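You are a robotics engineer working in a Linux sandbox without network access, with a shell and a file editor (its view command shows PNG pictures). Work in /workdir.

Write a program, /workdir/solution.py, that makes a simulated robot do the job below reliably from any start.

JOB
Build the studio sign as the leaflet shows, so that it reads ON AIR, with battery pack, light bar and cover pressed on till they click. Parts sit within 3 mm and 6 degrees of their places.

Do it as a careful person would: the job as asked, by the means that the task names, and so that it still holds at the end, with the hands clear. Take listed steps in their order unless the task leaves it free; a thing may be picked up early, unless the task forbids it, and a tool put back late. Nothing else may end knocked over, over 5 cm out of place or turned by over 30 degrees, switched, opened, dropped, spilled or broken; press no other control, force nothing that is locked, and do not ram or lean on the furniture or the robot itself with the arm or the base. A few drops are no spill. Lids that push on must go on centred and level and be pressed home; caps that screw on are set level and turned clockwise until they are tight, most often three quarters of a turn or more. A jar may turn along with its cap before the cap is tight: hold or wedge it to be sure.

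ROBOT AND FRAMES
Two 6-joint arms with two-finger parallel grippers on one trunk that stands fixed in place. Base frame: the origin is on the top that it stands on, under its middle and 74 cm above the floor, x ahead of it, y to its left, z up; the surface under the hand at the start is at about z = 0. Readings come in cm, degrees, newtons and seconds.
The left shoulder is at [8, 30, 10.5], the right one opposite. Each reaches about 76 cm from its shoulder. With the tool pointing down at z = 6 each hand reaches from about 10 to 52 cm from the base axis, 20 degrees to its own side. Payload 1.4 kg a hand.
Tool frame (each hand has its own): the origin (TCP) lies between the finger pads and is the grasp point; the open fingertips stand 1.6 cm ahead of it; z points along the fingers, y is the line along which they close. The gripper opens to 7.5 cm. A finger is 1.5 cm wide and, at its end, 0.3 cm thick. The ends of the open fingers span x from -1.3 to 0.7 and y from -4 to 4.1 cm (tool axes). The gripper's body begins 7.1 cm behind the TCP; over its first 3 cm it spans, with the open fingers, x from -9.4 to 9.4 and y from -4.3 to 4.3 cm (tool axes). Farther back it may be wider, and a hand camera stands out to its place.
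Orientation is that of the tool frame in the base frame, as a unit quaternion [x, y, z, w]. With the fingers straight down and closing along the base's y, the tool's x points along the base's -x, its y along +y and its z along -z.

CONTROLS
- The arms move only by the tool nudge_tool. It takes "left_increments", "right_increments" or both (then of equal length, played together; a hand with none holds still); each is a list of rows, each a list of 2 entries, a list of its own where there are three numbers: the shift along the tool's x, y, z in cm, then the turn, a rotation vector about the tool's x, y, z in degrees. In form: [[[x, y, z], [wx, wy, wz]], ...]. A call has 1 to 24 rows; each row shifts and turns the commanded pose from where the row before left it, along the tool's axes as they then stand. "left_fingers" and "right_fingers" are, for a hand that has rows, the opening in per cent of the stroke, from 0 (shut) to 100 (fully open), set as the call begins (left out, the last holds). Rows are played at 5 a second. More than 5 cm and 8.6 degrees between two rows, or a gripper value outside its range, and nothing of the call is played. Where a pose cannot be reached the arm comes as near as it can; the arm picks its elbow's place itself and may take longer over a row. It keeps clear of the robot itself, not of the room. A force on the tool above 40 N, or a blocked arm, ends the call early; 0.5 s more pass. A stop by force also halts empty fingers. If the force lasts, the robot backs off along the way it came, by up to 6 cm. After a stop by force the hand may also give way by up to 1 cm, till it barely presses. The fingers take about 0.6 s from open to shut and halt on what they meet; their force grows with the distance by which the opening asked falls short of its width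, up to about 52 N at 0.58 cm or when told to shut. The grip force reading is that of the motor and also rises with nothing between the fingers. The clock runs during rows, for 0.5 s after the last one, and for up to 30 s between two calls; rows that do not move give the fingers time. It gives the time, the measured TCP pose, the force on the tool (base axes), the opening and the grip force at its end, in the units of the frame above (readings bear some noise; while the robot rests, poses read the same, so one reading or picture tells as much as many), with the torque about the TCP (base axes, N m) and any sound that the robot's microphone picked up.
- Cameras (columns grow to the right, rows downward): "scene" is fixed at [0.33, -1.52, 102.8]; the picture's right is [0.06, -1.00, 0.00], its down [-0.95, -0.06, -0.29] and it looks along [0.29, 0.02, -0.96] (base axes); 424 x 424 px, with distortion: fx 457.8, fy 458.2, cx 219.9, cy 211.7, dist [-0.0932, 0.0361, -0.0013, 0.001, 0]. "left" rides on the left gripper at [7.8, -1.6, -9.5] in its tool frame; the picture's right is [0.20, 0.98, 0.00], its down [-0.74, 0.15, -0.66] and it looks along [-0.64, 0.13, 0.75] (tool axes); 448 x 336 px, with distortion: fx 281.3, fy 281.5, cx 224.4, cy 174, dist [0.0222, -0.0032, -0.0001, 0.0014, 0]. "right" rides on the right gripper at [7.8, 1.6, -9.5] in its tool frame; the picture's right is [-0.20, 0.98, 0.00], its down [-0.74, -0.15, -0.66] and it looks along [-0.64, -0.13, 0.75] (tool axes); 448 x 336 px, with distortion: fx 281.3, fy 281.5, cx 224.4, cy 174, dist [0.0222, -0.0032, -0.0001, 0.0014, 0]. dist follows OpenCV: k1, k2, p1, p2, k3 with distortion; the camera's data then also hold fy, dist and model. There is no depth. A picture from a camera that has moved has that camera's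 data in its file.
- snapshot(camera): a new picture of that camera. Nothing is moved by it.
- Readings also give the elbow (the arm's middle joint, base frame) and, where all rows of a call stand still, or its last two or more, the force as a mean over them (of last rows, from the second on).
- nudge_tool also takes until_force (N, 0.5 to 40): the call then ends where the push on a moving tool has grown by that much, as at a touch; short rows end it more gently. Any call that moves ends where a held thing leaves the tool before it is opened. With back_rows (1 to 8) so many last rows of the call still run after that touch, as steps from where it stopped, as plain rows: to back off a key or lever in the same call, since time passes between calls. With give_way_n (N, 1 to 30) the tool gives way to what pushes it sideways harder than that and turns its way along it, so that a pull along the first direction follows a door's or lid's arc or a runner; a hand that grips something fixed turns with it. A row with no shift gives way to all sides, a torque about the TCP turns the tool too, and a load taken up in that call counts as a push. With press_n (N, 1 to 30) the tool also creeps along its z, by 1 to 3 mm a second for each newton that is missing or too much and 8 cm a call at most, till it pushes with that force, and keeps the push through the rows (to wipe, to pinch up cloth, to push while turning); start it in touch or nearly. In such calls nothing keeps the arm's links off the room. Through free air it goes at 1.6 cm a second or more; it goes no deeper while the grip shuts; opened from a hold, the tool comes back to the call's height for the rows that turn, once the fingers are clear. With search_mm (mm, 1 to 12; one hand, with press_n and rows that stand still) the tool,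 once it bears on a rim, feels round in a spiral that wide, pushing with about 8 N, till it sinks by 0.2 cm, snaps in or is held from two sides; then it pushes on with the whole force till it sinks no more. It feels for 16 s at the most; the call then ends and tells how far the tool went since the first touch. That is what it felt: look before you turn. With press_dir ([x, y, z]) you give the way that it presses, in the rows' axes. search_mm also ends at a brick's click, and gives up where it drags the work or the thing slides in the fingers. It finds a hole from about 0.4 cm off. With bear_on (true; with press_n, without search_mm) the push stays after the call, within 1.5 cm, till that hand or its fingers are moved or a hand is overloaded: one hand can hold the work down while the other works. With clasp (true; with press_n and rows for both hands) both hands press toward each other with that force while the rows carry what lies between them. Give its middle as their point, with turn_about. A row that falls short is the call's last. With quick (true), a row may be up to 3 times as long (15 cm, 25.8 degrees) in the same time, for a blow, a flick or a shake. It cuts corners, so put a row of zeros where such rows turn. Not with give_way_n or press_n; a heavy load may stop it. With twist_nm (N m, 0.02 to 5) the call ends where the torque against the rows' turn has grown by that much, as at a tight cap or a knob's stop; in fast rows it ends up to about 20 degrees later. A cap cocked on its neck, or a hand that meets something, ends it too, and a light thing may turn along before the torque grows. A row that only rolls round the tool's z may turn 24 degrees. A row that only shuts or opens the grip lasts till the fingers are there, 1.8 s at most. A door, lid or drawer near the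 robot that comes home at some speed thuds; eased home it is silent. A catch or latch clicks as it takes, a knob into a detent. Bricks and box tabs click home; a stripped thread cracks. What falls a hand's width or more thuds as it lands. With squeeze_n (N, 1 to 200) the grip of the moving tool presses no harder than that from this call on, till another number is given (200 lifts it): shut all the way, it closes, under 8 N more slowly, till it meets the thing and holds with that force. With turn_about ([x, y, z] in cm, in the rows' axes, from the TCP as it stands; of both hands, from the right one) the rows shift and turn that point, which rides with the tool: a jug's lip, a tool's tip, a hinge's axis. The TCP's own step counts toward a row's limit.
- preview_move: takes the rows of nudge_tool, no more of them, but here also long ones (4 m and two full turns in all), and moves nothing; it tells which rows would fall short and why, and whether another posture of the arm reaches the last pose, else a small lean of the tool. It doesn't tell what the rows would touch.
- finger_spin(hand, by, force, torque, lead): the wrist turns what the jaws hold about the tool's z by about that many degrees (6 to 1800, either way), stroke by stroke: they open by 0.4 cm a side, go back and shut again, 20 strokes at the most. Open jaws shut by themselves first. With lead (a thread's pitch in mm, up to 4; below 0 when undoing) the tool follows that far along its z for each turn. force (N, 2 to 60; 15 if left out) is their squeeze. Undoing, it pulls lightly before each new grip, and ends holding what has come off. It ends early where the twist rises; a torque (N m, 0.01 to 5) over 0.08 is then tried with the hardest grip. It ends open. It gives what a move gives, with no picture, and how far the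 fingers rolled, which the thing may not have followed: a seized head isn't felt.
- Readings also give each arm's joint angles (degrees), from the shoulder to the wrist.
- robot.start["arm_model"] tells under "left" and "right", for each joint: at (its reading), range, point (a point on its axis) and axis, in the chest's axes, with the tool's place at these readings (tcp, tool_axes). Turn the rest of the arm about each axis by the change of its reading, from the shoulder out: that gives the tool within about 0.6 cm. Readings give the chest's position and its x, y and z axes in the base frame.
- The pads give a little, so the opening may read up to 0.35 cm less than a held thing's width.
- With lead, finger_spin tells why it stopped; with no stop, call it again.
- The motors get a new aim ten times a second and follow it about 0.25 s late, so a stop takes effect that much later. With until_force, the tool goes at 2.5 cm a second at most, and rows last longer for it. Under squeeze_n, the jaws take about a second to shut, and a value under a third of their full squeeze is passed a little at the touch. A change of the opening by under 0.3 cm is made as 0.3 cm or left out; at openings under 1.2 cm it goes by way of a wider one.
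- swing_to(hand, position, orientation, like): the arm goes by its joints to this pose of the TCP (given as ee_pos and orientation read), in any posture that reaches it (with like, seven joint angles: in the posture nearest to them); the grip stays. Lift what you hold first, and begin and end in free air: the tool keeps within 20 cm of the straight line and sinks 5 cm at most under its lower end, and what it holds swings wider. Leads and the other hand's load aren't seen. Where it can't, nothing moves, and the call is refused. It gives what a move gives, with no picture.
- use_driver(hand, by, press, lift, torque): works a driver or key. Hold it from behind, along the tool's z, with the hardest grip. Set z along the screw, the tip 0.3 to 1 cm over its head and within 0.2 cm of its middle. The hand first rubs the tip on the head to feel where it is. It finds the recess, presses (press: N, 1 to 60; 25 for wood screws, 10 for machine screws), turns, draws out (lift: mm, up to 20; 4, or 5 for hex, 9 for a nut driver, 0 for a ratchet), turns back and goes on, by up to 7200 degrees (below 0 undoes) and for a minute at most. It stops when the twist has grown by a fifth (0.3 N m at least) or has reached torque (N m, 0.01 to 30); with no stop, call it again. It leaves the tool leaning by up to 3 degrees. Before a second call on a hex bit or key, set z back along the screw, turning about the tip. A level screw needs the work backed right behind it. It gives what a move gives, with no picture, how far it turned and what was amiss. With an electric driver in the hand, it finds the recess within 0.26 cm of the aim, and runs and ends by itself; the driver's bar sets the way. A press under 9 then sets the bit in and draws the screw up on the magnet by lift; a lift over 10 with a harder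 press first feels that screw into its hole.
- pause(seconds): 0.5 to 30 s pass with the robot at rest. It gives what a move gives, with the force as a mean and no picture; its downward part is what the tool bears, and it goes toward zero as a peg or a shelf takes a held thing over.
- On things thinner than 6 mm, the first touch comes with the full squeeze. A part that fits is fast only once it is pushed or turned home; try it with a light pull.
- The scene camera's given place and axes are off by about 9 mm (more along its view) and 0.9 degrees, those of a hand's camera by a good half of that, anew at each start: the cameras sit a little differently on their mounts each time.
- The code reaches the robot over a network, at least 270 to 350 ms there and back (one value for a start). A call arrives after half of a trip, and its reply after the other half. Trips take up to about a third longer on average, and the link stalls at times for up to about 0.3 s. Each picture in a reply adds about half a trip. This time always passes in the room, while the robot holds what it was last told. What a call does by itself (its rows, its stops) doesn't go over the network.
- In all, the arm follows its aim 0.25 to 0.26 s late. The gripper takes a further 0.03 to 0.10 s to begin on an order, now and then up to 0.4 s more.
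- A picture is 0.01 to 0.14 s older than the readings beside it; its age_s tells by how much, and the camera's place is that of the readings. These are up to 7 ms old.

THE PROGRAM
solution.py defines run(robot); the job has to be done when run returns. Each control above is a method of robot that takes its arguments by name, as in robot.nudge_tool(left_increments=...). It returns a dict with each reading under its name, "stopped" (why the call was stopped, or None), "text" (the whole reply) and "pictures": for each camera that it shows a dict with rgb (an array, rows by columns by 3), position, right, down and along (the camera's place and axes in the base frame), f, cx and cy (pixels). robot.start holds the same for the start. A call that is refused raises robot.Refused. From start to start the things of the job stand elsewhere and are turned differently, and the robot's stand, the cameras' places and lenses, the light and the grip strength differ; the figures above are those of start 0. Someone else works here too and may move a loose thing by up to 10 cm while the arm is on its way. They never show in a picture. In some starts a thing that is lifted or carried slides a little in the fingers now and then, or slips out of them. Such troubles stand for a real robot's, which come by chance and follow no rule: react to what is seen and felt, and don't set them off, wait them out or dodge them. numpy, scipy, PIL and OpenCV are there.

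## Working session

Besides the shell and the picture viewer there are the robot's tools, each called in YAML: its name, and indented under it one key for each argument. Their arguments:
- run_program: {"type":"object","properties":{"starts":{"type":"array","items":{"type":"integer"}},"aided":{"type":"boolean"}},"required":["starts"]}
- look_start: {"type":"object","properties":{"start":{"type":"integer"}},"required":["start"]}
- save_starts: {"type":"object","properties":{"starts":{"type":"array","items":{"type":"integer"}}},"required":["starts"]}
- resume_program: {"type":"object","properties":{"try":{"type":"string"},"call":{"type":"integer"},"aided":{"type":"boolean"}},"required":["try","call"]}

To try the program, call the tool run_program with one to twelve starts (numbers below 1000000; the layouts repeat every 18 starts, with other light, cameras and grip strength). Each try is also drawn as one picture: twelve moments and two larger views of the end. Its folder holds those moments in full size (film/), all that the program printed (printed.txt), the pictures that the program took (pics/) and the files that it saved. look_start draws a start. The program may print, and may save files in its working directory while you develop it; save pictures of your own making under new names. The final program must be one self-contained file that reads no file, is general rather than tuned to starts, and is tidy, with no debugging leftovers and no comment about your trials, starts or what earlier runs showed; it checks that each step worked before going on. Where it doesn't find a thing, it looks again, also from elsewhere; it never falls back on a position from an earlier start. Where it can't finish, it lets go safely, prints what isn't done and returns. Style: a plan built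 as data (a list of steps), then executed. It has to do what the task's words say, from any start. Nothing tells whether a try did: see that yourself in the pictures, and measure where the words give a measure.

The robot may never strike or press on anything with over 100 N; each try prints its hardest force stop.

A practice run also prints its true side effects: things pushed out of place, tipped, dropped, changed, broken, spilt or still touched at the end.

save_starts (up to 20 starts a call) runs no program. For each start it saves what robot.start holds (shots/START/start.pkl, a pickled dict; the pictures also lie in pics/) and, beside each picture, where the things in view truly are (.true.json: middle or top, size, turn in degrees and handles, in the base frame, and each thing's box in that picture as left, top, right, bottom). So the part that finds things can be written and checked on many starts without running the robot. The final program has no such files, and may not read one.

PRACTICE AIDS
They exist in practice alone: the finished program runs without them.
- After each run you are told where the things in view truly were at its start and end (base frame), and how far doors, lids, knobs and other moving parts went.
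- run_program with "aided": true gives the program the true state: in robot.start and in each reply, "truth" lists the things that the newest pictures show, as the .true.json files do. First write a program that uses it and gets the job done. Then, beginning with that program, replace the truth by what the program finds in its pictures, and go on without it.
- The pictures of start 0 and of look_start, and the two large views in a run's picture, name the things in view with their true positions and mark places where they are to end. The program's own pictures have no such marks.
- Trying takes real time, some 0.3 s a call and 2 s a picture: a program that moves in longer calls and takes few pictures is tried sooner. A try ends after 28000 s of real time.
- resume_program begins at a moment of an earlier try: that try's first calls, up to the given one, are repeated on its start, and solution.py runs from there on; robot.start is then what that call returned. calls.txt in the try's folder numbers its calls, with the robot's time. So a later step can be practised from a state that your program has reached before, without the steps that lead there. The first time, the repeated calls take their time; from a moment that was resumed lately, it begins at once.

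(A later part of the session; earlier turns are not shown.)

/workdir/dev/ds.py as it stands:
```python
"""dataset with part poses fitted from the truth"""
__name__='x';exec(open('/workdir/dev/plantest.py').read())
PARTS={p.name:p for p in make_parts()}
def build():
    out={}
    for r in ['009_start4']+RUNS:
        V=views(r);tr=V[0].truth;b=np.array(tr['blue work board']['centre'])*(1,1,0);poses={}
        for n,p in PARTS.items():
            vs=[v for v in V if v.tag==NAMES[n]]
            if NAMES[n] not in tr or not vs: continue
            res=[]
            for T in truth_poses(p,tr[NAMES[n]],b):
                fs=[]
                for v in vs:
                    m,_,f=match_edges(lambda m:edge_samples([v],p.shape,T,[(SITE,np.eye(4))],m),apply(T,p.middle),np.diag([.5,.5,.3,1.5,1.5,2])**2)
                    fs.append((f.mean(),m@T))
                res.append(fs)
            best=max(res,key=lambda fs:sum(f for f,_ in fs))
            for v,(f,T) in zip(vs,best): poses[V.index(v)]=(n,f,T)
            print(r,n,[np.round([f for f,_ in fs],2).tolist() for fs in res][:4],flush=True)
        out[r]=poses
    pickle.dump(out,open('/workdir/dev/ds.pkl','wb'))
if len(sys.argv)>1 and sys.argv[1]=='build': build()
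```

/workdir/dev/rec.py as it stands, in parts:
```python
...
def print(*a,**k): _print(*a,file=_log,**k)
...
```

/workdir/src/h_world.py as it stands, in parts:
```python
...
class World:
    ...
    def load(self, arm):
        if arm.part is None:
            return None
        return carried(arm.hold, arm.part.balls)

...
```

```bash
cd /workdir; export OMP_NUM_THREADS=1 OPENBLAS_NUM_THREADS=1; (python3 dev/ft.py id 0 letter x > /tmp/a0.txt 2>&1 &  python3 dev/ft.py id 1 letter x > /tmp/a1.txt 2>&1; wait); cat /tmp/a0.txt /tmp/a1.txt | sort -k3,3 | sed 's/  */ /g;s/-0\. /0 /g;s/0\. /0 /g' | cut -c1-150
```

```text
start1 17 pack 0.85 OK dec 0.07 | pack up[ 0 0 1.] m20.6 e0.85 c0.98 s1.00 | pack up[0 0 1.] m12.2 e0.33 c0.83 s1.00 0.9s
start1 18 pack 0.89 OK dec 0.08 | pack up[0 0 1.] m20.8 e0.88 c0.97 s1.00 | pack up[ 0 0 1.] m13.9 e0.44 c0.80 s1.00 0.9s
start12 17 pack 0.57 BAD --- 5.36 | pack up[ 0 1. -0.] m7.8 e0.31 c0.62 s1.00 | pack up[0 1. -0.] m7.5 e0.41 c0.57 s1.00 0.9s
start12 18 pack 0.86 OK dec 0.14 | pack up[ 0 0 1.] m19.0 e0.81 c0.92 s1.00 | pack up[ 0.02 0 1. ] m11.8 e0.60 c0.80 s1.00 0.9s
start14 17 pack 0.91 OK dec 0.12 | pack up[ 0 0 1.] m19.1 e0.90 c0.98 s0.86 | pack up[0 0 1.] m14.3 e0.69 c0.88 s0.88 0.8s
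start14 18 pack 0.86 OK dec 0.10 | pack up[-0.01 0 1. ] m18.7 e0.80 c0.93 s1.00 | pack up[-0.02 0.05 1. ] m10.9 e0.59 c0.63 s1.00 0.9s
start15 17 pack 0.88 OK dec 0.20 | pack up[ 0 0 1.] m23.0 e0.84 c0.97 s1.00 | pack up[ 0 0 1.] m16.6 e0.59 c0.81 s1.00 0.9s
start15 18 pack 0.89 OK dec 0.06 | pack up[0 0.01 1. ] m21.4 e0.87 c0.96 s1.00 | pack up[0.01 0 1. ] m12.0 e0.55 c0.64 s1.00 1.0s
start2 17 pack 0.86 OK dec 0.50 | pack up[ 0 0 1.] m18.3 e0.73 c0.93 s1.00 | pack up[-0.02 0 1. ] m11.6 e0.58 c0.61 s1.00 0.9s
start2 18 pack 0.32 BAD --- 6.75 | pack up[ 0 0 -1.] m7.5 e0.15 c0.67 s1.00 | pack up[0 0 -1.] m6.8 e0.14 c0.70 s1.00 0.9s
start3 16 pack 0.85 OK dec 0.15 | pack up[0 0 1.] m19.8 e0.82 c0.97 s1.00 | pack up[0 0 1.] m12.6 e0.50 c0.75 s1.00 1.1s
start3 17 pack 0.84 OK dec 0.13 | pack up[-0.01 0 1. ] m20.3 e0.81 c0.97 s1.00 | pack up[0 0 1.] m12.4 e0.31 c0.83 s1.00 0.9s
start4 17 pack 0.89 OK dec 0.06 | pack up[0 0.01 1. ] m20.6 e0.89 c0.95 s1.00 | pack up[0 0 1.] m13.5 e0.61 c0.71 s1.00 0.9s
start4 18 pack 0.89 OK dec 0.14 | pack up[ 0 -0.01 1. ] m20.0 e0.87 c0.92 s1.00 | pack up[0 0 1.] m12.9 e0.54 c0.71 s1.00 0.8s
start8 17 pack 0.82 OK dec 0.10 | pack up[0 0 1.] m17.3 e0.80 c0.89 s1.00 | pack up[0 0 1.] m9.6 e0.32 c0.79 s1.00 1.0s
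start8 18 pack 0.77 OK dec 0.38 | pack up[ 0.03 -0.07 1. ] m14.7 e0.80 c0.94 s0.98 | pack up[ 0.08 0 1. ] m10.0 e0.61 c0.75 s1.00 1.2s
start9 17 pack 0.92 OK dec 0.52 | pack up[0 0 1.] m23.2 e0.76 c0.95 s1.00 | pack up[ 0.01 0 1. ] m15.5 e0.56 c0.76 s1.00 1.0s
start9 18 pack 0.85 OK dec 0.18 | pack up[ 0 0 1.] m18.6 e0.83 c0.98 s1.00 | pack up[-0.04 -0.01 1. ] m10.9 e0.53 c0.73 s1.00 0.8s
start1 21 cover 0.88 OK dec 0.05 | cover up[ 0 0 1.] m133.2 e0.88 c0.97 s0.78 | cover up[0 0 1.] m93.3 e0.22 c0.95 s0.80 1.0s
start1 22 cover 0.93 OK dec 0.08 | cover up[ 0 -0.01 1. ] m123.1 e0.93 c0.91 s0.84 | cover up[ 0 0 1.] m88.5 e0.27 c0.89 s0.84 1.1s
start12 21 cover 0.95 BAD --- 2.70 | cover up[0.05 0.08 1. ] m82.9 e0.87 c0.98 s0.43 | cover up[0.01 0.02 1. ] m78.8 e0.76 c0.84 s0.51 0.7s
start12 22 cover 0.97 OK --- 0.05 | cover up[0 0 1.] m26.7 e0.97 c-0.01 s0.00 | cover up[ 0 0 1.] m-7.6 e0.30 c-0.50 s0.02 0.9s
start14 21 cover 0.93 OK --- 0.11 | cover up[-0.03 0.01 1. ] m31.0 e0.93 c0.94 s0.05 | cover up[-0.01 1. -0.05] m9.7 e0.59 c0.17 s0.09 1.1s
start14 22 cover 0.93 BAD --- 2.46 | cover up[0.05 0.08 1. ] m77.5 e0.91 c0.98 s0.47 | cover up[0 0 1.] m63.1 e0.36 c0.90 s0.54 0.9s
start15 21 cover 0.95 OK dec 0.52 | cover up[0 0.03 1. ] m129.9 e0.97 c0.98 s0.82 | cover up[0 1. -0.] m96.1 e0.19 c0.96 s0.75 0.9s
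start15 22 cover 0.95 OK --- 0.11 | cover up[-0.01 0 1. ] m57.4 e0.94 c0.96 s0.23 | cover up[ 0 0.99 -0.11] m41.2 e0.55 c0.73 s0.32 1.0s
start2 21 cover 0.95 OK dec 0.90 | cover up[ 0.03 -0.03 1. ] m125.4 e0.84 c0.97 s0.73 | cover up[0 0 1.] m94.9 e0.24 c0.91 s0.77 0.9s
start2 22 cover 0.87 OK dec 0.02 | cover up[ 0.01 -0.01 1. ] m144.6 e0.87 c0.98 s0.89 | cover up[ 0 1. -0.] m99.1 e0.34 c0.61 s0.91 1.1s
start3 20 cover 0.96 OK --- 0.78 | cover up[0.04 0.04 1. ] m104.9 e0.94 c0.99 s0.48 | cover up[0 0 1.] m93.4 e0.65 c0.91 s0.57 0.9s
start3 21 cover 0.93 OK dec 0.02 | cover up[0 0.01 1. ] m121.3 e0.93 c0.98 s0.79 | cover up[0.01 0 1. ] m91.2 e0.36 c0.99 s0.79 1.0s
start4 21 cover 0.93 OK dec 0.02 | cover up[ 0.01 -0.01 1. ] m138.6 e0.94 c0.97 s0.72 | cover up[ 0.01 -0.01 1. ] m121.1 e0.73 c0.94 s0.78 1.0s
start4 22 cover 0.91 OK dec 0.88 | cover up[0 0.03 1. ] m125.3 e0.92 c0.99 s0.68 | cover up[ 0 1. -0.] m106.8 e0.43 c0.85 s0.65 0.9s
start8 21 cover 0.88 OK dec 0.92 | cover up[ 0.02 -0.04 1. ] m123.2 e0.80 c0.96 s0.75 | cover up[0 0 1.] m78.4 e0.18 c0.73 s0.80 1.0s
start8 22 cover 0.83 OK dec 0.99 | cover up[0.01 0.03 1. ] m113.1 e0.84 c0.96 s0.68 | cover up[ 0 1. -0.01] m100.9 e0.48 c0.84 s0.63 1.0s
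start9 21 cover 0.82 BAD dec 1.71 | cover up[0.04 0.13 0.99] m121.5 e0.76 c0.93 s0.70 | cover up[0.03 0.13 0.99] m93.2 e0.60 c0.80 s0.81 1.1s
start9 22 cover 0.96 OK dec 0.12 | cover up[0.01 0.01 1. ] m101.8 e0.95 c0.63 s0.87 | cover up[ 0.01 1. -0.1 ] m54.5 e0.60 c0.43 s0.86 1.0s
start1 19 panel 0.73 OK dec 0.74 | panel up[0 0.05 1. ] m74.9 e0.77 c0.82 s0.77 | panel up[0 0 1.] m40.9 e0.16 c0.61 s0.82 1.0s
start1 20 panel 0.53 OK dec 0.21 | panel up[0 0.01 1. ] m125.1 e0.61 c0.95 s0.79 | panel up[0 0 1.] m100.2 e0.22 c0.84 s0.78 1.1s
start12 19 panel 0.61 BAD --- 1.98 | panel up[0.04 0.08 1. ] m91.4 e0.58 c0.86 s0.71 | panel up[0 0.01 1. ] m89.0 e0.41 c0.83 s0.82 1.3s
start12 20 panel 0.68 BAD dec 1.23 | panel up[-0.02 0.06 1. ] m99.0 e0.75 c0.90 s0.76 | panel up[0.01 0.01 1. ] m72.8 e0.31 c0.75 s0.81 1.0s
start14 19 panel 0.66 BAD --- 4.75 | panel up[-0.1 -0.05 0.99] m90.8 e0.69 c0.95 s0.62 | panel up[-0.07 -0.05 1. ] m89.9 e0.69 c0.91 s0.62 0.8s
start14 20 panel 0.76 BAD dec 1.27 | panel up[-0.05 0.07 1. ] m69.3 e0.78 c0.86 s0.74 | panel up[0.03 0.04 1. ] m61.6 e0.65 c0.71 s0.87 0.9s
start15 19 panel 0.69 OK dec 0.05 | panel up[-0.01 0.05 1. ] m117.4 e0.69 c0.85 s0.82 | panel up[0 0 1.] m87.5 e0.23 c0.78 s0.85 1.0s
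start15 20 panel 0.80 OK dec 0.74 | panel up[-0.02 0.05 1. ] m46.5 e0.82 c0.71 s0.72 | panel up[0 0.01 1. ] m22.0 e0.29 c0.48 s0.66 1.0s
start2 19 panel 0.74 OK dec 0.54 | panel up[0.02 0.05 1. ] m79.2 e0.78 c0.84 s0.88 | panel up[0 0 1.] m41.2 e0.27 c0.50 s0.91 1.0s
start2 20 panel 0.65 OK dec 0.68 | panel up[ 0 -0.01 1. ] m108.9 e0.54 c0.93 s0.81 | panel up[0.01 0 1. ] m82.3 e0.29 c0.76 s0.86 1.0s
start3 18 panel 0.66 OK --- 1.06 | panel up[-0.03 0.07 1. ] m96.6 e0.79 c0.93 s0.64 | panel up[0.04 0.03 1. ] m94.3 e0.75 c0.91 s0.74 0.8s
start3 19 panel 0.56 BAD dec 5.01 | panel up[ 0.19 -0.01 0.98] m56.9 e0.57 c0.97 s0.61 | panel up[0.04 0.01 1. ] m52.6 e0.52 c0.72 s0.65 0.9s
start4 19 panel 0.71 OK dec 0.99 | panel up[0.03 0.04 1. ] m95.4 e0.71 c0.96 s0.60 | panel up[0 0 1.] m58.4 e0.19 c0.76 s0.60 0.9s
start4 20 panel 0.61 OK dec 0.08 | panel up[-0.01 0.03 1. ] m90.1 e0.61 c0.98 s0.72 | panel up[0.01 0.01 1. ] m70.7 e0.33 c0.91 s0.75 1.0s
start8 19 panel 0.54 OK dec 1.00 | panel up[-0.01 0.07 1. ] m87.4 e0.59 c0.90 s0.78 | panel up[0.08 0.03 1. ] m78.8 e0.50 c0.83 s0.84 1.0s
start8 20 panel 0.65 OK --- 0.38 | panel up[0 0.01 1. ] m89.1 e0.48 c0.95 s0.77 | panel up[0.08 0.08 0.99] m59.5 e0.46 c0.78 s0.77 0.9s
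start9 19 panel 0.71 BAD dec 1.71 | panel up[0.08 0.08 0.99] m53.2 e0.78 c0.86 s0.52 | panel up[ 0 0 1.] m34.4 e0.36 c0.74 s0.59 0.9s
start9 20 panel 0.80 OK dec 0.08 | panel up[0 0.07 1. ] m132.1 e0.80 c0.93 s0.87 | panel up[ 0.09 -0.02 1. ] m112.6 e0.76 c0.90 s0.84 1.0s
start1 15 t bar 0.75 OK --- 0.26 | bar up[-0.01 0 1. ] m31.4 e0.85 c0.39 s0.73 | bar up[-0.05 -0.02 -1. ] m20.3 e0.96 c0.40 s0.77 0.6s
start1 16 t bar 0.80 BAD dec 4.13 | bar up[ 0.1 -0.13 -0.99] m38.5 e0.88 c0.94 s1.00 | bar up[-0.07 -0.1 0.99] m34.5 e0.70 c0.96 s1.00 0.8s
start12 15 t bar 0.96 OK dec 0.24 | bar up[-0.01 1. -0.07] m57.0 e0.97 c0.99 s0.81 | bar up[-0.02 1. -0.04] m46.3 e0.94 c0.97 s0.69 0.6s
start12 16 t bar 0.71 OK dec 0.22 | bar up[-0.01 1. 0 ] m50.4 e0.88 c0.92 s1.00 | bar up[0.01 1. 0 ] m35.3 e0.66 c0.92 s1.00 0.7s
start14 15 t bar 0.97 BAD --- 2.90 | bar up[ 0.02 1. -0.02] m54.7 e0.98 c1.00 s0.72 | bar up[-0.02 1. -0.04] m54.0 e0.99 c1.00 s0.72 0.7s
start14 16 t bar 0.73 OK --- 0.80 | bar up[-0.01 0.99 -0.13] m56.2 e0.92 c1.00 s1.00 | bar up[-0.01 1. -0.04] m54.5 e0.76 c0.88 s0.99 0.7s
start15 15 t bar 0.87 OK --- 0.65 | bar up[ 0.04 1. -0.01] m73.1 e0.91 c1.00 s1.00 | bar up[-0.04 1. 0 ] m71.3 e0.91 c1.00 s1.00 0.7s
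start15 16 t bar 0.91 OK dec 0.04 | bar up[0 1. 0.05] m57.2 e0.91 c0.95 s0.89 | bar up[-0.07 0.99 0.16] m36.2 e0.90 c0.59 s0.89 0.6s
start2 15 t bar 0.93 BAD --- 2.81 | bar up[-0.01 1. -0.07] m41.1 e0.78 c0.82 s0.82 | bar up[0.01 1. 0.05] m38.9 e0.54 c0.86 s0.77 0.6s
start2 16 t bar 0.77 OK dec 0.08 | bar up[0 1. 0.01] m48.1 e0.77 c0.79 s1.00 | bar up[ 0 0.21 -0.98] m44.7 e0.69 c0.86 s1.00 0.7s
start3 14 t bar 0.80 BAD dec 3.54 | bar up[ 0.01 0.98 -0.18] m56.9 e0.92 c0.99 s0.64 | bar up[-0.04 1. -0.06] m48.8 e0.92 c1.00 s0.67 0.7s
start3 15 t bar 0.76 BAD dec 2.97 | bar up[-0.01 1. 0.09] m52.5 e0.64 c0.99 s0.99 | bar up[ 0.03 1. -0.07] m49.7 e0.78 c1.00 s0.98 0.8s
start4 15 t bar 0.96 OK dec 0.76 | bar up[0 1. -0.] m49.1 e0.63 c0.97 s0.70 | bar up[0 1. 0.03] m40.8 e0.59 c0.99 s0.73 0.6s
start4 16 t bar 0.70 OK dec 1.15 | bar up[-0.03 1. 0.02] m44.0 e0.97 c0.98 s0.72 | bar up[ 0.03 1. -0.01] m32.0 e0.72 c0.97 s0.72 0.6s
start8 15 t bar 0.69 OK dec 0.55 | bar up[-0.02 1. 0.05] m49.0 e0.88 c1.00 s0.58 | bar up[0.01 1. 0.02] m40.5 e0.53 c0.76 s0.78 0.6s
start8 16 t bar 0.64 BAD dec 3.29 | bar up[ 0.03 0.99 -0.17] m61.3 e0.93 c0.98 s1.00 | bar up[-0.01 1. 0.05] m56.6 e0.81 c1.00 s1.00 0.8s
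start9 15 t bar 0.96 BAD --- 2.83 | bar up[0 1. 0.01] m51.0 e0.77 c0.98 s0.73 | bar up[-0.02 1. -0.04] m49.4 e0.86 c0.87 s0.89 0.7s
start9 16 t bar 0.67 OK dec 0.33 | bar up[ 0.01 1. -0.01] m41.5 e0.69 c0.92 s0.89 | bar up[-0.01 1. 0.01] m27.5 e0.56 c0.91 s0.89 0.6s
```

```bash
cd /workdir; python3 - <<'E'
import pickle,numpy as np,glob
np.set_printoptions(precision=2,suppress=True)
DS=pickle.load(open('dev/ds.pkl','rb'))
for r,P in DS.items(): print(r,[(T[:3,2],T[:3,3]) for n,f,T in P.values() if n=='red panel'][1],[(T[:3,3]) for n,f,T in P.values() if n=='cover'])
for f in glob.glob('runs/02[08]*/cp_bar.pkl'):
    d=pickle.load(open(f,'rb'));T=d['parts']['red panel'][0];print(f,T[:3,2],T[:3,3])
for f in glob.glob('runs/02[08]*'):
    for g in sorted(glob.glob(f+'/v*.pkl')):
        d=pickle.load(open(g,'rb'))
        if 'red panel' in d.get('held',{}): T=last['parts']['red panel'];print(f,T[:3,2],T[:3,3]);break
        last=d
E
```

```text
009_start4 (array([-0.01,  0.02,  1.  ]), array([  0.09, -18.28,   0.47])) [array([ -0.4 , -29.52,   0.93]), array([  0.22, -29.76,   1.23])]
010_start1 (array([-0.  ,  0.01,  1.  ]), array([ -0.01, -18.18,   0.54])) [array([  0.04, -29.51,   1.44]), array([  0.01, -29.58,   1.43])]
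010_start12 (array([0.01, 0.04, 1.  ]), array([ -0.09, -18.74,   0.62])) [array([  0.25, -29.64,   1.3 ]), array([ -0.03, -29.51,   1.42])]
010_start14 (array([0.01, 0.04, 1.  ]), array([ -0.1 , -18.41,   0.49])) [array([ -0.89, -29.58,   1.7 ]), array([ -0.58, -30.54,   1.47])]
010_start15 (array([0.01, 0.03, 1.  ]), array([ -0.06, -18.45,   0.3 ])) [array([ -0.03, -29.77,   1.2 ]), array([ -0.02, -29.52,   1.41])]
010_start2 (array([0.02, 0.04, 1.  ]), array([  0.05, -18.43,   0.54])) [array([  0.43, -29.53,   1.24]), array([  0.04, -30.14,   1.36])]
010_start3 (array([ 0.03, -0.01,  1.  ]), array([ -0.73, -18.22,   0.31])) [array([ -0.26, -29.56,   1.08]), array([  0.03, -29.46,   1.38])]
010_start8 (array([-0.  ,  0.06,  1.  ]), array([  0.04, -18.31,   0.7 ])) [array([  0.03, -29.43,   1.26]), array([  0.1 , -29.61,   1.34])]
010_start9 (array([0.  , 0.07, 1.  ]), array([ -0.  , -18.67,   0.69])) [array([ -0.52, -29.64,   1.1 ]), array([ -0.03, -29.5 ,   1.44])]
runs/028_start7/cp_bar.pkl [ 0.   -0.05  1.  ] [  0.   -18.08   0.66]
runs/028_start15/cp_bar.pkl [ 0.   -0.05  1.  ] [  0.   -18.08   0.66]
runs/020_start4/cp_bar.pkl [ 0.   -0.05  1.  ] [  0.   -18.08   0.66]
runs/020_start12/cp_bar.pkl [ 0.   -0.05  1.  ] [  0.   -18.08   0.66]
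runs/028_start11/cp_bar.pkl [ 0.   -0.05  1.  ] [  0.   -18.08   0.66]
runs/020_start6/cp_bar.pkl [ 0.   -0.05  1.  ] [  0.   -18.08   0.66]
runs/028_start2/cp_bar.pkl [ 0.   -0.05  1.  ] [  0.   -18.08   0.66]
runs/020_start14/cp_bar.pkl [ 0.   -0.05  1.  ] [  0.   -18.08   0.66]
runs/028_start7 [-0.01  0.06  1.  ] [ -0.11 -18.53   0.68]
runs/028_start15 [0.   0.06 1.  ] [ -0.04 -18.52   0.41]
runs/028_start11 [0.02 0.06 1.  ] [ -0.25 -18.68   0.2 ]
runs/020_start6 [-0.01  0.06  1.  ] [  0.03 -18.55   0.56]
runs/028_start2 [-0.01  0.06  1.  ] [ -0.12 -18.56   0.61]
```

```bash
cd /workdir; ls -la src dev; wc -l src/*.py; cat src/a_kin.py src/b_shapes.py
```

```text
dev:
total 232
drwxr-xr-x 2 agent agent  4096 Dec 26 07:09 .
drwxr-xr-x 9 agent agent  4096 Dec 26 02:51 ..
-rw-r--r-- 1 agent agent  3941 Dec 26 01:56 a_kin_old.py
-rw-r--r-- 1 agent agent  3523 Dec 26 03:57 aid.py
-rw-r--r-- 1 agent agent   606 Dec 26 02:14 an4.py
-rw-r--r-- 1 agent agent  1704 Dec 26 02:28 an5.py
-rw-r--r-- 1 agent agent   873 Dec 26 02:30 an6.py
-rw-r--r-- 1 agent agent  3177 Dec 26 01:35 base0.py
-rw-r--r-- 1 agent agent  1313 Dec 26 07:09 common.py
-rw-r--r-- 1 agent agent   658 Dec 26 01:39 crop.py
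-rw-r--r-- 1 agent agent 30158 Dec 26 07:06 ds.pkl
-rw-r--r-- 1 agent agent  1135 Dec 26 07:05 ds.py
-rw-r--r-- 1 agent agent  1308 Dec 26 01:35 e1.py
-rw-r--r-- 1 agent agent  1536 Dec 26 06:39 e10.py
-rw-r--r-- 1 agent agent  1103 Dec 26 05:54 e11.py
-rw-r--r-- 1 agent agent   948 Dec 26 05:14 e12.py
-rw-r--r-- 1 agent agent  1494 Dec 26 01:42 e2.py
-rw-r--r-- 1 agent agent  2200 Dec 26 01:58 e3.py
-rw-r--r-- 1 agent agent  1185 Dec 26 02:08 e4.py
-rw-r--r-- 1 agent agent  2292 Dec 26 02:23 e5.py
-rw-r--r-- 1 agent agent  1465 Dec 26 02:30 e6.py
-rw-r--r-- 1 agent agent  3245 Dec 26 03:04 e7.py
-rw-r--r-- 1 agent agent   969 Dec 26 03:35 e8.py
-rw-r--r-- 1 agent agent   457 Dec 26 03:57 e9.py
-rw-r--r-- 1 agent agent  3968 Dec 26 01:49 fingerfit.py
-rw-r--r-- 1 agent agent  2057 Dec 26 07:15 ft.py
-rw-r--r-- 1 agent agent   581 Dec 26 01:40 grid.py
-rw-r--r-- 1 agent agent   867 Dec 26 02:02 lay.py
-rw-r--r-- 1 agent agent  4303 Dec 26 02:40 letfit.py
-rw-r--r-- 1 agent agent   779 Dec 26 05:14 mk.py
-rw-r--r-- 1 agent agent  2850 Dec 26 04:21 mock.py
-rw-r--r-- 1 agent agent   228 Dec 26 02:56 mockall.sh
-rw-r--r-- 1 agent agent   854 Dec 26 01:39 mont.py
-rw-r--r-- 1 agent agent   319 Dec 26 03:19 mv.py
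-rw-r--r-- 1 agent agent   523 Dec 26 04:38 off.py
-rw-r--r-- 1 agent agent  2037 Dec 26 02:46 plantest.py
-rw-r--r-- 1 agent agent   773 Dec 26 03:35 plot.py
-rw-r--r-- 1 agent agent  2948 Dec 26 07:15 rec.py
-rw-r--r-- 1 agent agent  1159 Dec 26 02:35 rect.py
-rw-r--r-- 1 agent agent  1878 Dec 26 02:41 rect2.py
-rw-r--r-- 1 agent agent   866 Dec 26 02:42 rect3.py
-rw-r--r-- 1 agent agent  1311 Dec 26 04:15 regtest.py
-rw-r--r-- 1 agent agent   293 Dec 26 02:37 show.py
-rw-r--r-- 1 agent agent  1328 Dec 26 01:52 site.pkl
-rw-r--r-- 1 agent agent  5880 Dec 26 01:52 sitefit.py
-rw-r--r-- 1 agent agent   500 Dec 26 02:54 sv.py
-rw-r--r-- 1 agent agent  1008 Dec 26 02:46 t1.py
-rw-r--r-- 1 agent agent   789 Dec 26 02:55 t2.py
-rw-r--r-- 1 agent agent   843 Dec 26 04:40 t3.py

src:
total 148
drwxr-xr-x 2 agent agent  4096 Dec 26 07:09 .
drwxr-xr-x 9 agent agent  4096 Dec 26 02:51 ..
-rw-r--r-- 1 agent agent  5617 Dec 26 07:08 a_kin.py
-rw-r--r-- 1 agent agent  4838 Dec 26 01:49 b_shapes.py
-rw-r--r-- 1 agent agent  9473 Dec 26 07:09 c_models.py
-rw-r--r-- 1 agent agent 16360 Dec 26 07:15 d_view.py
-rw-r--r-- 1 agent agent  2794 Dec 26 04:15 e_hand.py
-rw-r--r-- 1 agent agent  6634 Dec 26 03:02 f_space.py
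-rw-r--r-- 1 agent agent 11734 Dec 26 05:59 g_arm.py
-rw-r--r-- 1 agent agent  7147 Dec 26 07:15 h_world.py
-rw-r--r-- 1 agent agent 10780 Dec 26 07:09 i_eyes.py
-rw-r--r-- 1 agent agent 12767 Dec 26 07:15 j_plan.py
-rw-r--r-- 1 agent agent 14206 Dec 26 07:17 k_find.py
-rw-r--r-- 1 agent agent  6992 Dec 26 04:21 l_skills.py
-rw-r--r-- 1 agent agent  8945 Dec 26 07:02 m_seat.py
   160 src/a_kin.py
   107 src/b_shapes.py
   187 src/c_models.py
   297 src/d_view.py
    62 src/e_hand.py
   156 src/f_space.py
   238 src/g_arm.py
   138 src/h_world.py
   207 src/i_eyes.py
   228 src/j_plan.py
   270 src/k_find.py
   142 src/l_skills.py
   171 src/m_seat.py
  2363 total
import copy
import math

import cv2
import numpy as np
from scipy import ndimage
from scipy.spatial import ConvexHull
from scipy.spatial.distance import cdist
from scipy.spatial.transform import Rotation

# ---------------------------------------------------------------- geometry (cm, degrees)

X, Y, Z = np.eye(3)


def unit(v):
    v = np.asarray(v, float)
    return v / np.linalg.norm(v)


def rot(axis, degrees):
    return cv2.Rodrigues(unit(axis) * math.radians(degrees))[0]


def rotvec(R):
    """Rotation vector of a matrix, in degrees."""
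    return np.degrees(Rotation.from_matrix(R).as_rotvec())


def from_rotvec(w):
    return cv2.Rodrigues(np.radians(np.asarray(w, float)))[0]


def pose(R=None, p=(0, 0, 0)):
    T = np.eye(4)
    if R is not None:
        T[:3, :3] = R
    T[:3, 3] = p
    return T


def shift(x, y=None, z=None):
    return pose(None, x if y is None else (x, y, z))


def inv(T):
    return pose(T[:3, :3].T, -T[:3, :3].T @ T[:3, 3])


def apply(T, points):
    return np.asarray(points, float) @ T[:3, :3].T + T[:3, 3]


def turn_at(R, point):
    return pose(R, point - R @ point)


def twist(step, pivot):
    """The motion (base frame) that shifts by step[:3] and turns by step[3:] about pivot."""
    return shift(step[:3]) @ turn_at(from_rotvec(step[3:]), np.asarray(pivot, float))


def untwist(motion, pivot):
    return np.append(apply(motion, pivot) - pivot, rotvec(motion[:3, :3]))


def gap(A, B):
    """Distance and angle between two poses."""
    c = (np.trace(A[:3, :3].T @ B[:3, :3]) - 1) / 2
    return np.linalg.norm(A[:3, 3] - B[:3, 3]), math.degrees(math.acos(min(1, max(-1, c))))


def blend(A, B, s):
    return pose(A[:3, :3] @ from_rotvec(s * rotvec(A[:3, :3].T @ B[:3, :3])), A[:3, 3] + s * (B[:3, 3] - A[:3, 3]))


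def lattice(*axes):
    return np.stack(np.meshgrid(*axes, indexing="ij"), -1).reshape(-1, len(axes))


def tool_axes(along, closing):
    """Tool orientation from the direction of the fingers and the line along which they close."""
    z = unit(along)
    y = unit(closing - z * np.dot(closing, z))
    return np.column_stack([np.cross(y, z), y, z])


# ---------------------------------------------------------------- arm kinematics

DOWN = np.diag([-1.0, 1.0, -1.0])
SIDE = {"left": 1, "right": -1}
FOOT_X, FOOT_Y, SHOULDER_OUT, SHOULDER_Z = 6.0, 30.0, 2.0, 10.5
UPPER_ARM, FOREARM, FOREARM_BEND = 26.4, math.hypot(24.5, 6.0), math.atan2(6.0, 24.5)
WRIST_LINK, WRIST_TO_TCP = 7.4, np.array([4.4, 0.0, 16.63])
JOINT_LOW = np.array([-100, -55, 32, -80, 12, -118.0])
JOINT_HIGH = np.array([125, 100, 150, 88, 168, 118.0])


def spins(axis, radians):
    """Rotation matrices about one of the axes 0, 1, 2."""
    R = np.zeros(np.shape(radians) + (3, 3))
    i, j = (axis + 1) % 3, (axis + 2) % 3
    R[..., axis, axis] = 1
    R[..., i, i] = R[..., j, j] = np.cos(radians)
    R[..., j, i] = np.sin(radians)
    R[..., i, j] = -R[..., j, i]
    return R


def forward(side, q):
    """TCP poses for rows of six joint angles, and the chain: shoulder, elbow, wrist pitch, wrist, wrist motor."""
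    s = SIDE[side]
    q = np.radians(np.moveaxis(np.asarray(q, float), -1, 0))
    Rz = spins(2, -s * q[0])
    shoulder = np.array([FOOT_X, s * FOOT_Y, SHOULDER_Z]) + SHOULDER_OUT * Rz[..., 0]
    elbow = shoulder + UPPER_ARM * (Rz @ spins(1, q[1]))[..., 2]
    pitch = elbow + FOREARM * (Rz @ spins(1, q[1] + q[2] - np.pi / 2 - FOREARM_BEND))[..., 0]
    Rp = Rz @ spins(1, q[1] + q[2] + q[3] - np.pi)
    wrist = pitch - WRIST_LINK * Rp[..., 2]
    T = np.zeros(q[0].shape + (4, 4))
    T[..., :3, :3] = Rp @ spins(0, s * (q[4] - np.pi / 2)) @ spins(2, s * q[5]) @ DOWN
    T[..., :3, 3] = wrist + T[..., :3, :3] @ WRIST_TO_TCP
    T[..., 3, 3] = 1
    return T, np.stack([shoulder, elbow, pitch, wrist, wrist + 5 * Rp[..., 0]], -2)


def inverse(side, T):
    """Elbow-up joint angles for TCP poses; NaN where the arm is too short."""
    s = SIDE[side]
    R = T[..., :3, :3]
    w = T[..., :3, 3] - R @ WRIST_TO_TCP - (FOOT_X, s * FOOT_Y, SHOULDER_Z)
    heading = np.arctan2(w[..., 1], w[..., 0])
    M = spins(2, -heading) @ R @ DOWN
    pitch = np.arctan2(M[..., 0, 2], M[..., 2, 2])
    r = np.hypot(w[..., 0], w[..., 1]) + WRIST_LINK * np.sin(pitch) - SHOULDER_OUT
    h = w[..., 2] + WRIST_LINK * np.cos(pitch)
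    cosine = (r * r + h * h - UPPER_ARM ** 2 - FOREARM ** 2) / (2 * UPPER_ARM * FOREARM)
    bend = np.arccos(np.where(np.abs(cosine) < 1, cosine, np.nan))
    lift = np.arctan2(r, h) - np.arctan2(FOREARM * np.sin(bend), UPPER_ARM + FOREARM * cosine)
    elbow = bend + FOREARM_BEND
    return np.degrees(np.stack([-s * heading, lift, elbow, pitch + np.pi - lift - elbow,
                                np.pi / 2 - s * np.arcsin(np.clip(M[..., 1, 2], -1, 1)),
                                s * np.arctan2(M[..., 1, 0], M[..., 1, 1])], -1))


def wrist_radius(q):
    """How far out from the first joint's axis the wrist is."""
    lift, forearm, pitch = np.radians(np.moveaxis(np.cumsum(q[..., 1:4], -1), -1, 0))
    return SHOULDER_OUT + UPPER_ARM * np.sin(lift) + FOREARM * np.sin(forearm - FOREARM_BEND) + WRIST_LINK * np.sin(pitch)


def leeway(q):
    """Degrees left to the nearest limit of the postures that are used; negative beyond."""
    return np.nan_to_num(np.minimum(np.minimum(q - JOINT_LOW, JOINT_HIGH - q).min(-1), 3 * (wrist_radius(q) - 9)), nan=-99)


def joint_jacobian(side, q):
    """Shift and turn of the TCP for one degree of each joint."""
    T = forward(side, np.vstack([q, q + 0.01 * np.eye(6)]))[0]
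    return np.column_stack([untwist(A @ inv(T[0]), T[0, :3, 3]) for A in T[1:]]) / 0.01


# ---------------------------------------------------------------- solid models

def rect(x0, x1, y0, y1):
    return [(x0, y0), (x1, y0), (x1, y1), (x0, y1)]


def centred(x, y, wide, deep):
    return rect(x - wide / 2, x + wide / 2, y - deep / 2, y + deep / 2)


def oval(x, y, rx, ry, start=0, stop=360, n=16):
    angles = np.radians(np.linspace(start, stop, n, endpoint=abs(stop - start) < 360))
    return list(zip(x + rx * np.cos(angles), y + ry * np.sin(angles)))


class Prism:
    """An outline (first ring) with holes (further rings), drawn out along its own z."""

    def __init__(self, rings, z0, z1, frame=None, rims=(0, 1), uprights=True):
        self.z = (z0, z1)
        self.frame = np.eye(4) if frame is None else frame
        self.rims, self.uprights = rims, uprights
        self.rings = []
        for i, ring in enumerate(rings):
            ring = np.array(ring, float)
            anticlockwise = cv2.contourArea(ring.astype(np.float32), True) > 0
            self.rings.append(ring if anticlockwise == (i == 0) else ring[::-1])
        self.a = np.vstack(self.rings)
        self.e = np.vstack([np.roll(r, -1, 0) - r for r in self.rings])
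        self.low = np.append(self.a.min(0), z0)
        self.high = np.append(self.a.max(0), z1)

    def edges(self):
        """Every edge as start, end and the normals of the two faces that meet there."""
        found = []
        for ring in self.rings:
            after = np.roll(ring, -1, 0)
            normals = [unit((b[1] - a[1], a[0] - b[0], 0)) for a, b in zip(ring, after)]
            for i, (a, b) in enumerate(zip(ring, after)):
                found += [((*a, self.z[k]), (*b, self.z[k]), normals[i], Z * (2 * k - 1)) for k in self.rims]
                if self.uprights:
                    found.append(((*a, self.z[0]), (*a, self.z[1]), normals[i], normals[i - 1]))
        found = np.array(found, float).reshape(-1, 4, 3) @ self.frame[:3, :3].T
        found[:, :2] += self.frame[:3, 3]
        return found

    def cuts(self, starts, ends):
        """Which of the segments (body frame) pass through the solid."""
        back = inv(self.frame)
        p = apply(back, starts)
        d = apply(back, ends) - p
        d = np.where(np.abs(d) < 1e-9, 1e-9, d)
        ta, tb = (self.low - p) / d, (self.high - p) / d
        t0 = np.maximum(np.minimum(ta, tb).max(1), 0)
        t1 = np.minimum(np.maximum(ta, tb).min(1), 1)
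        hit = t0 < t1
        if hit.any():
            p, d, t0, t1 = p[hit, :2, None], d[hit, :2, None], t0[hit, None], t1[hit, None]
            wx, wy = self.a[:, 0] - p[:, 0], self.a[:, 1] - p[:, 1]
            det = d[:, 0] * self.e[:, 1] - d[:, 1] * self.e[:, 0] + 1e-15
            t = (wx * self.e[:, 1] - wy * self.e[:, 0]) / det
            s = (wx * d[:, 1] - wy * d[:, 0]) / det
            crossed = (s >= 0) & (s < 1)
            inside = (crossed & (t < t0 + 1e-6)).sum(1) % 2 == 1
            hit[hit] = inside | (crossed & (t >= t0 + 1e-6) & (t < t1 - 1e-6)).any(1)
        return hit


def block(x0, x1, y0, y1, z0, z1, **options):
    return Prism([rect(x0, x1, y0, y1)], z0, z1, **options)


class Shape:
    """A rigid thing made of prisms, with points sampled along its edges."""

    def __init__(self, prisms, step, marks=(), counts=None):
        self.prisms = prisms
        edges = np.vstack([p.edges() for p in list(prisms) + list(marks)])
        span = edges[:, 1] - edges[:, 0]
        length = np.linalg.norm(span, axis=1)
        self.counts = np.maximum(1, np.round(length / step)).astype(int) if counts is None else counts
        which = np.repeat(np.arange(len(edges)), self.counts)
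        along = np.concatenate([(np.arange(n) + 0.5) / n for n in self.counts])
        self.points = edges[which, 0] + along[:, None] * span[which]
        self.tangents = (span / length[:, None])[which]
        self.face_a, self.face_b = edges[which, 2], edges[which, 3]
        self.sharp = (self.face_a * self.face_b).sum(1) < 0.8
        self.edge = which
        self.low, self.high = edges[:, :2].min((0, 1)), edges[:, :2].max((0, 1))
        self.corners = np.array([(x, y, z) for x in (self.low[0], self.high[0])
                                 for y in (self.low[1], self.high[1]) for z in (self.low[2], self.high[2])])

    def cuts(self, starts, ends):
        hit = np.zeros(len(starts), bool)
        for prism in self.prisms:
            hit |= prism.cuts(starts, ends)
        return hit

    def hides(self, T, points, eye):
        """Which of the points (base frame) this shape, standing at T, hides from the eye."""
        back = inv(T)
        points, eye = apply(back, points), apply(back, eye)
        ray = eye - points
        starts = points + 0.06 * ray / np.linalg.norm(ray, axis=1, keepdims=True)
        return self.cuts(starts, np.broadcast_to(eye, starts.shape))
```

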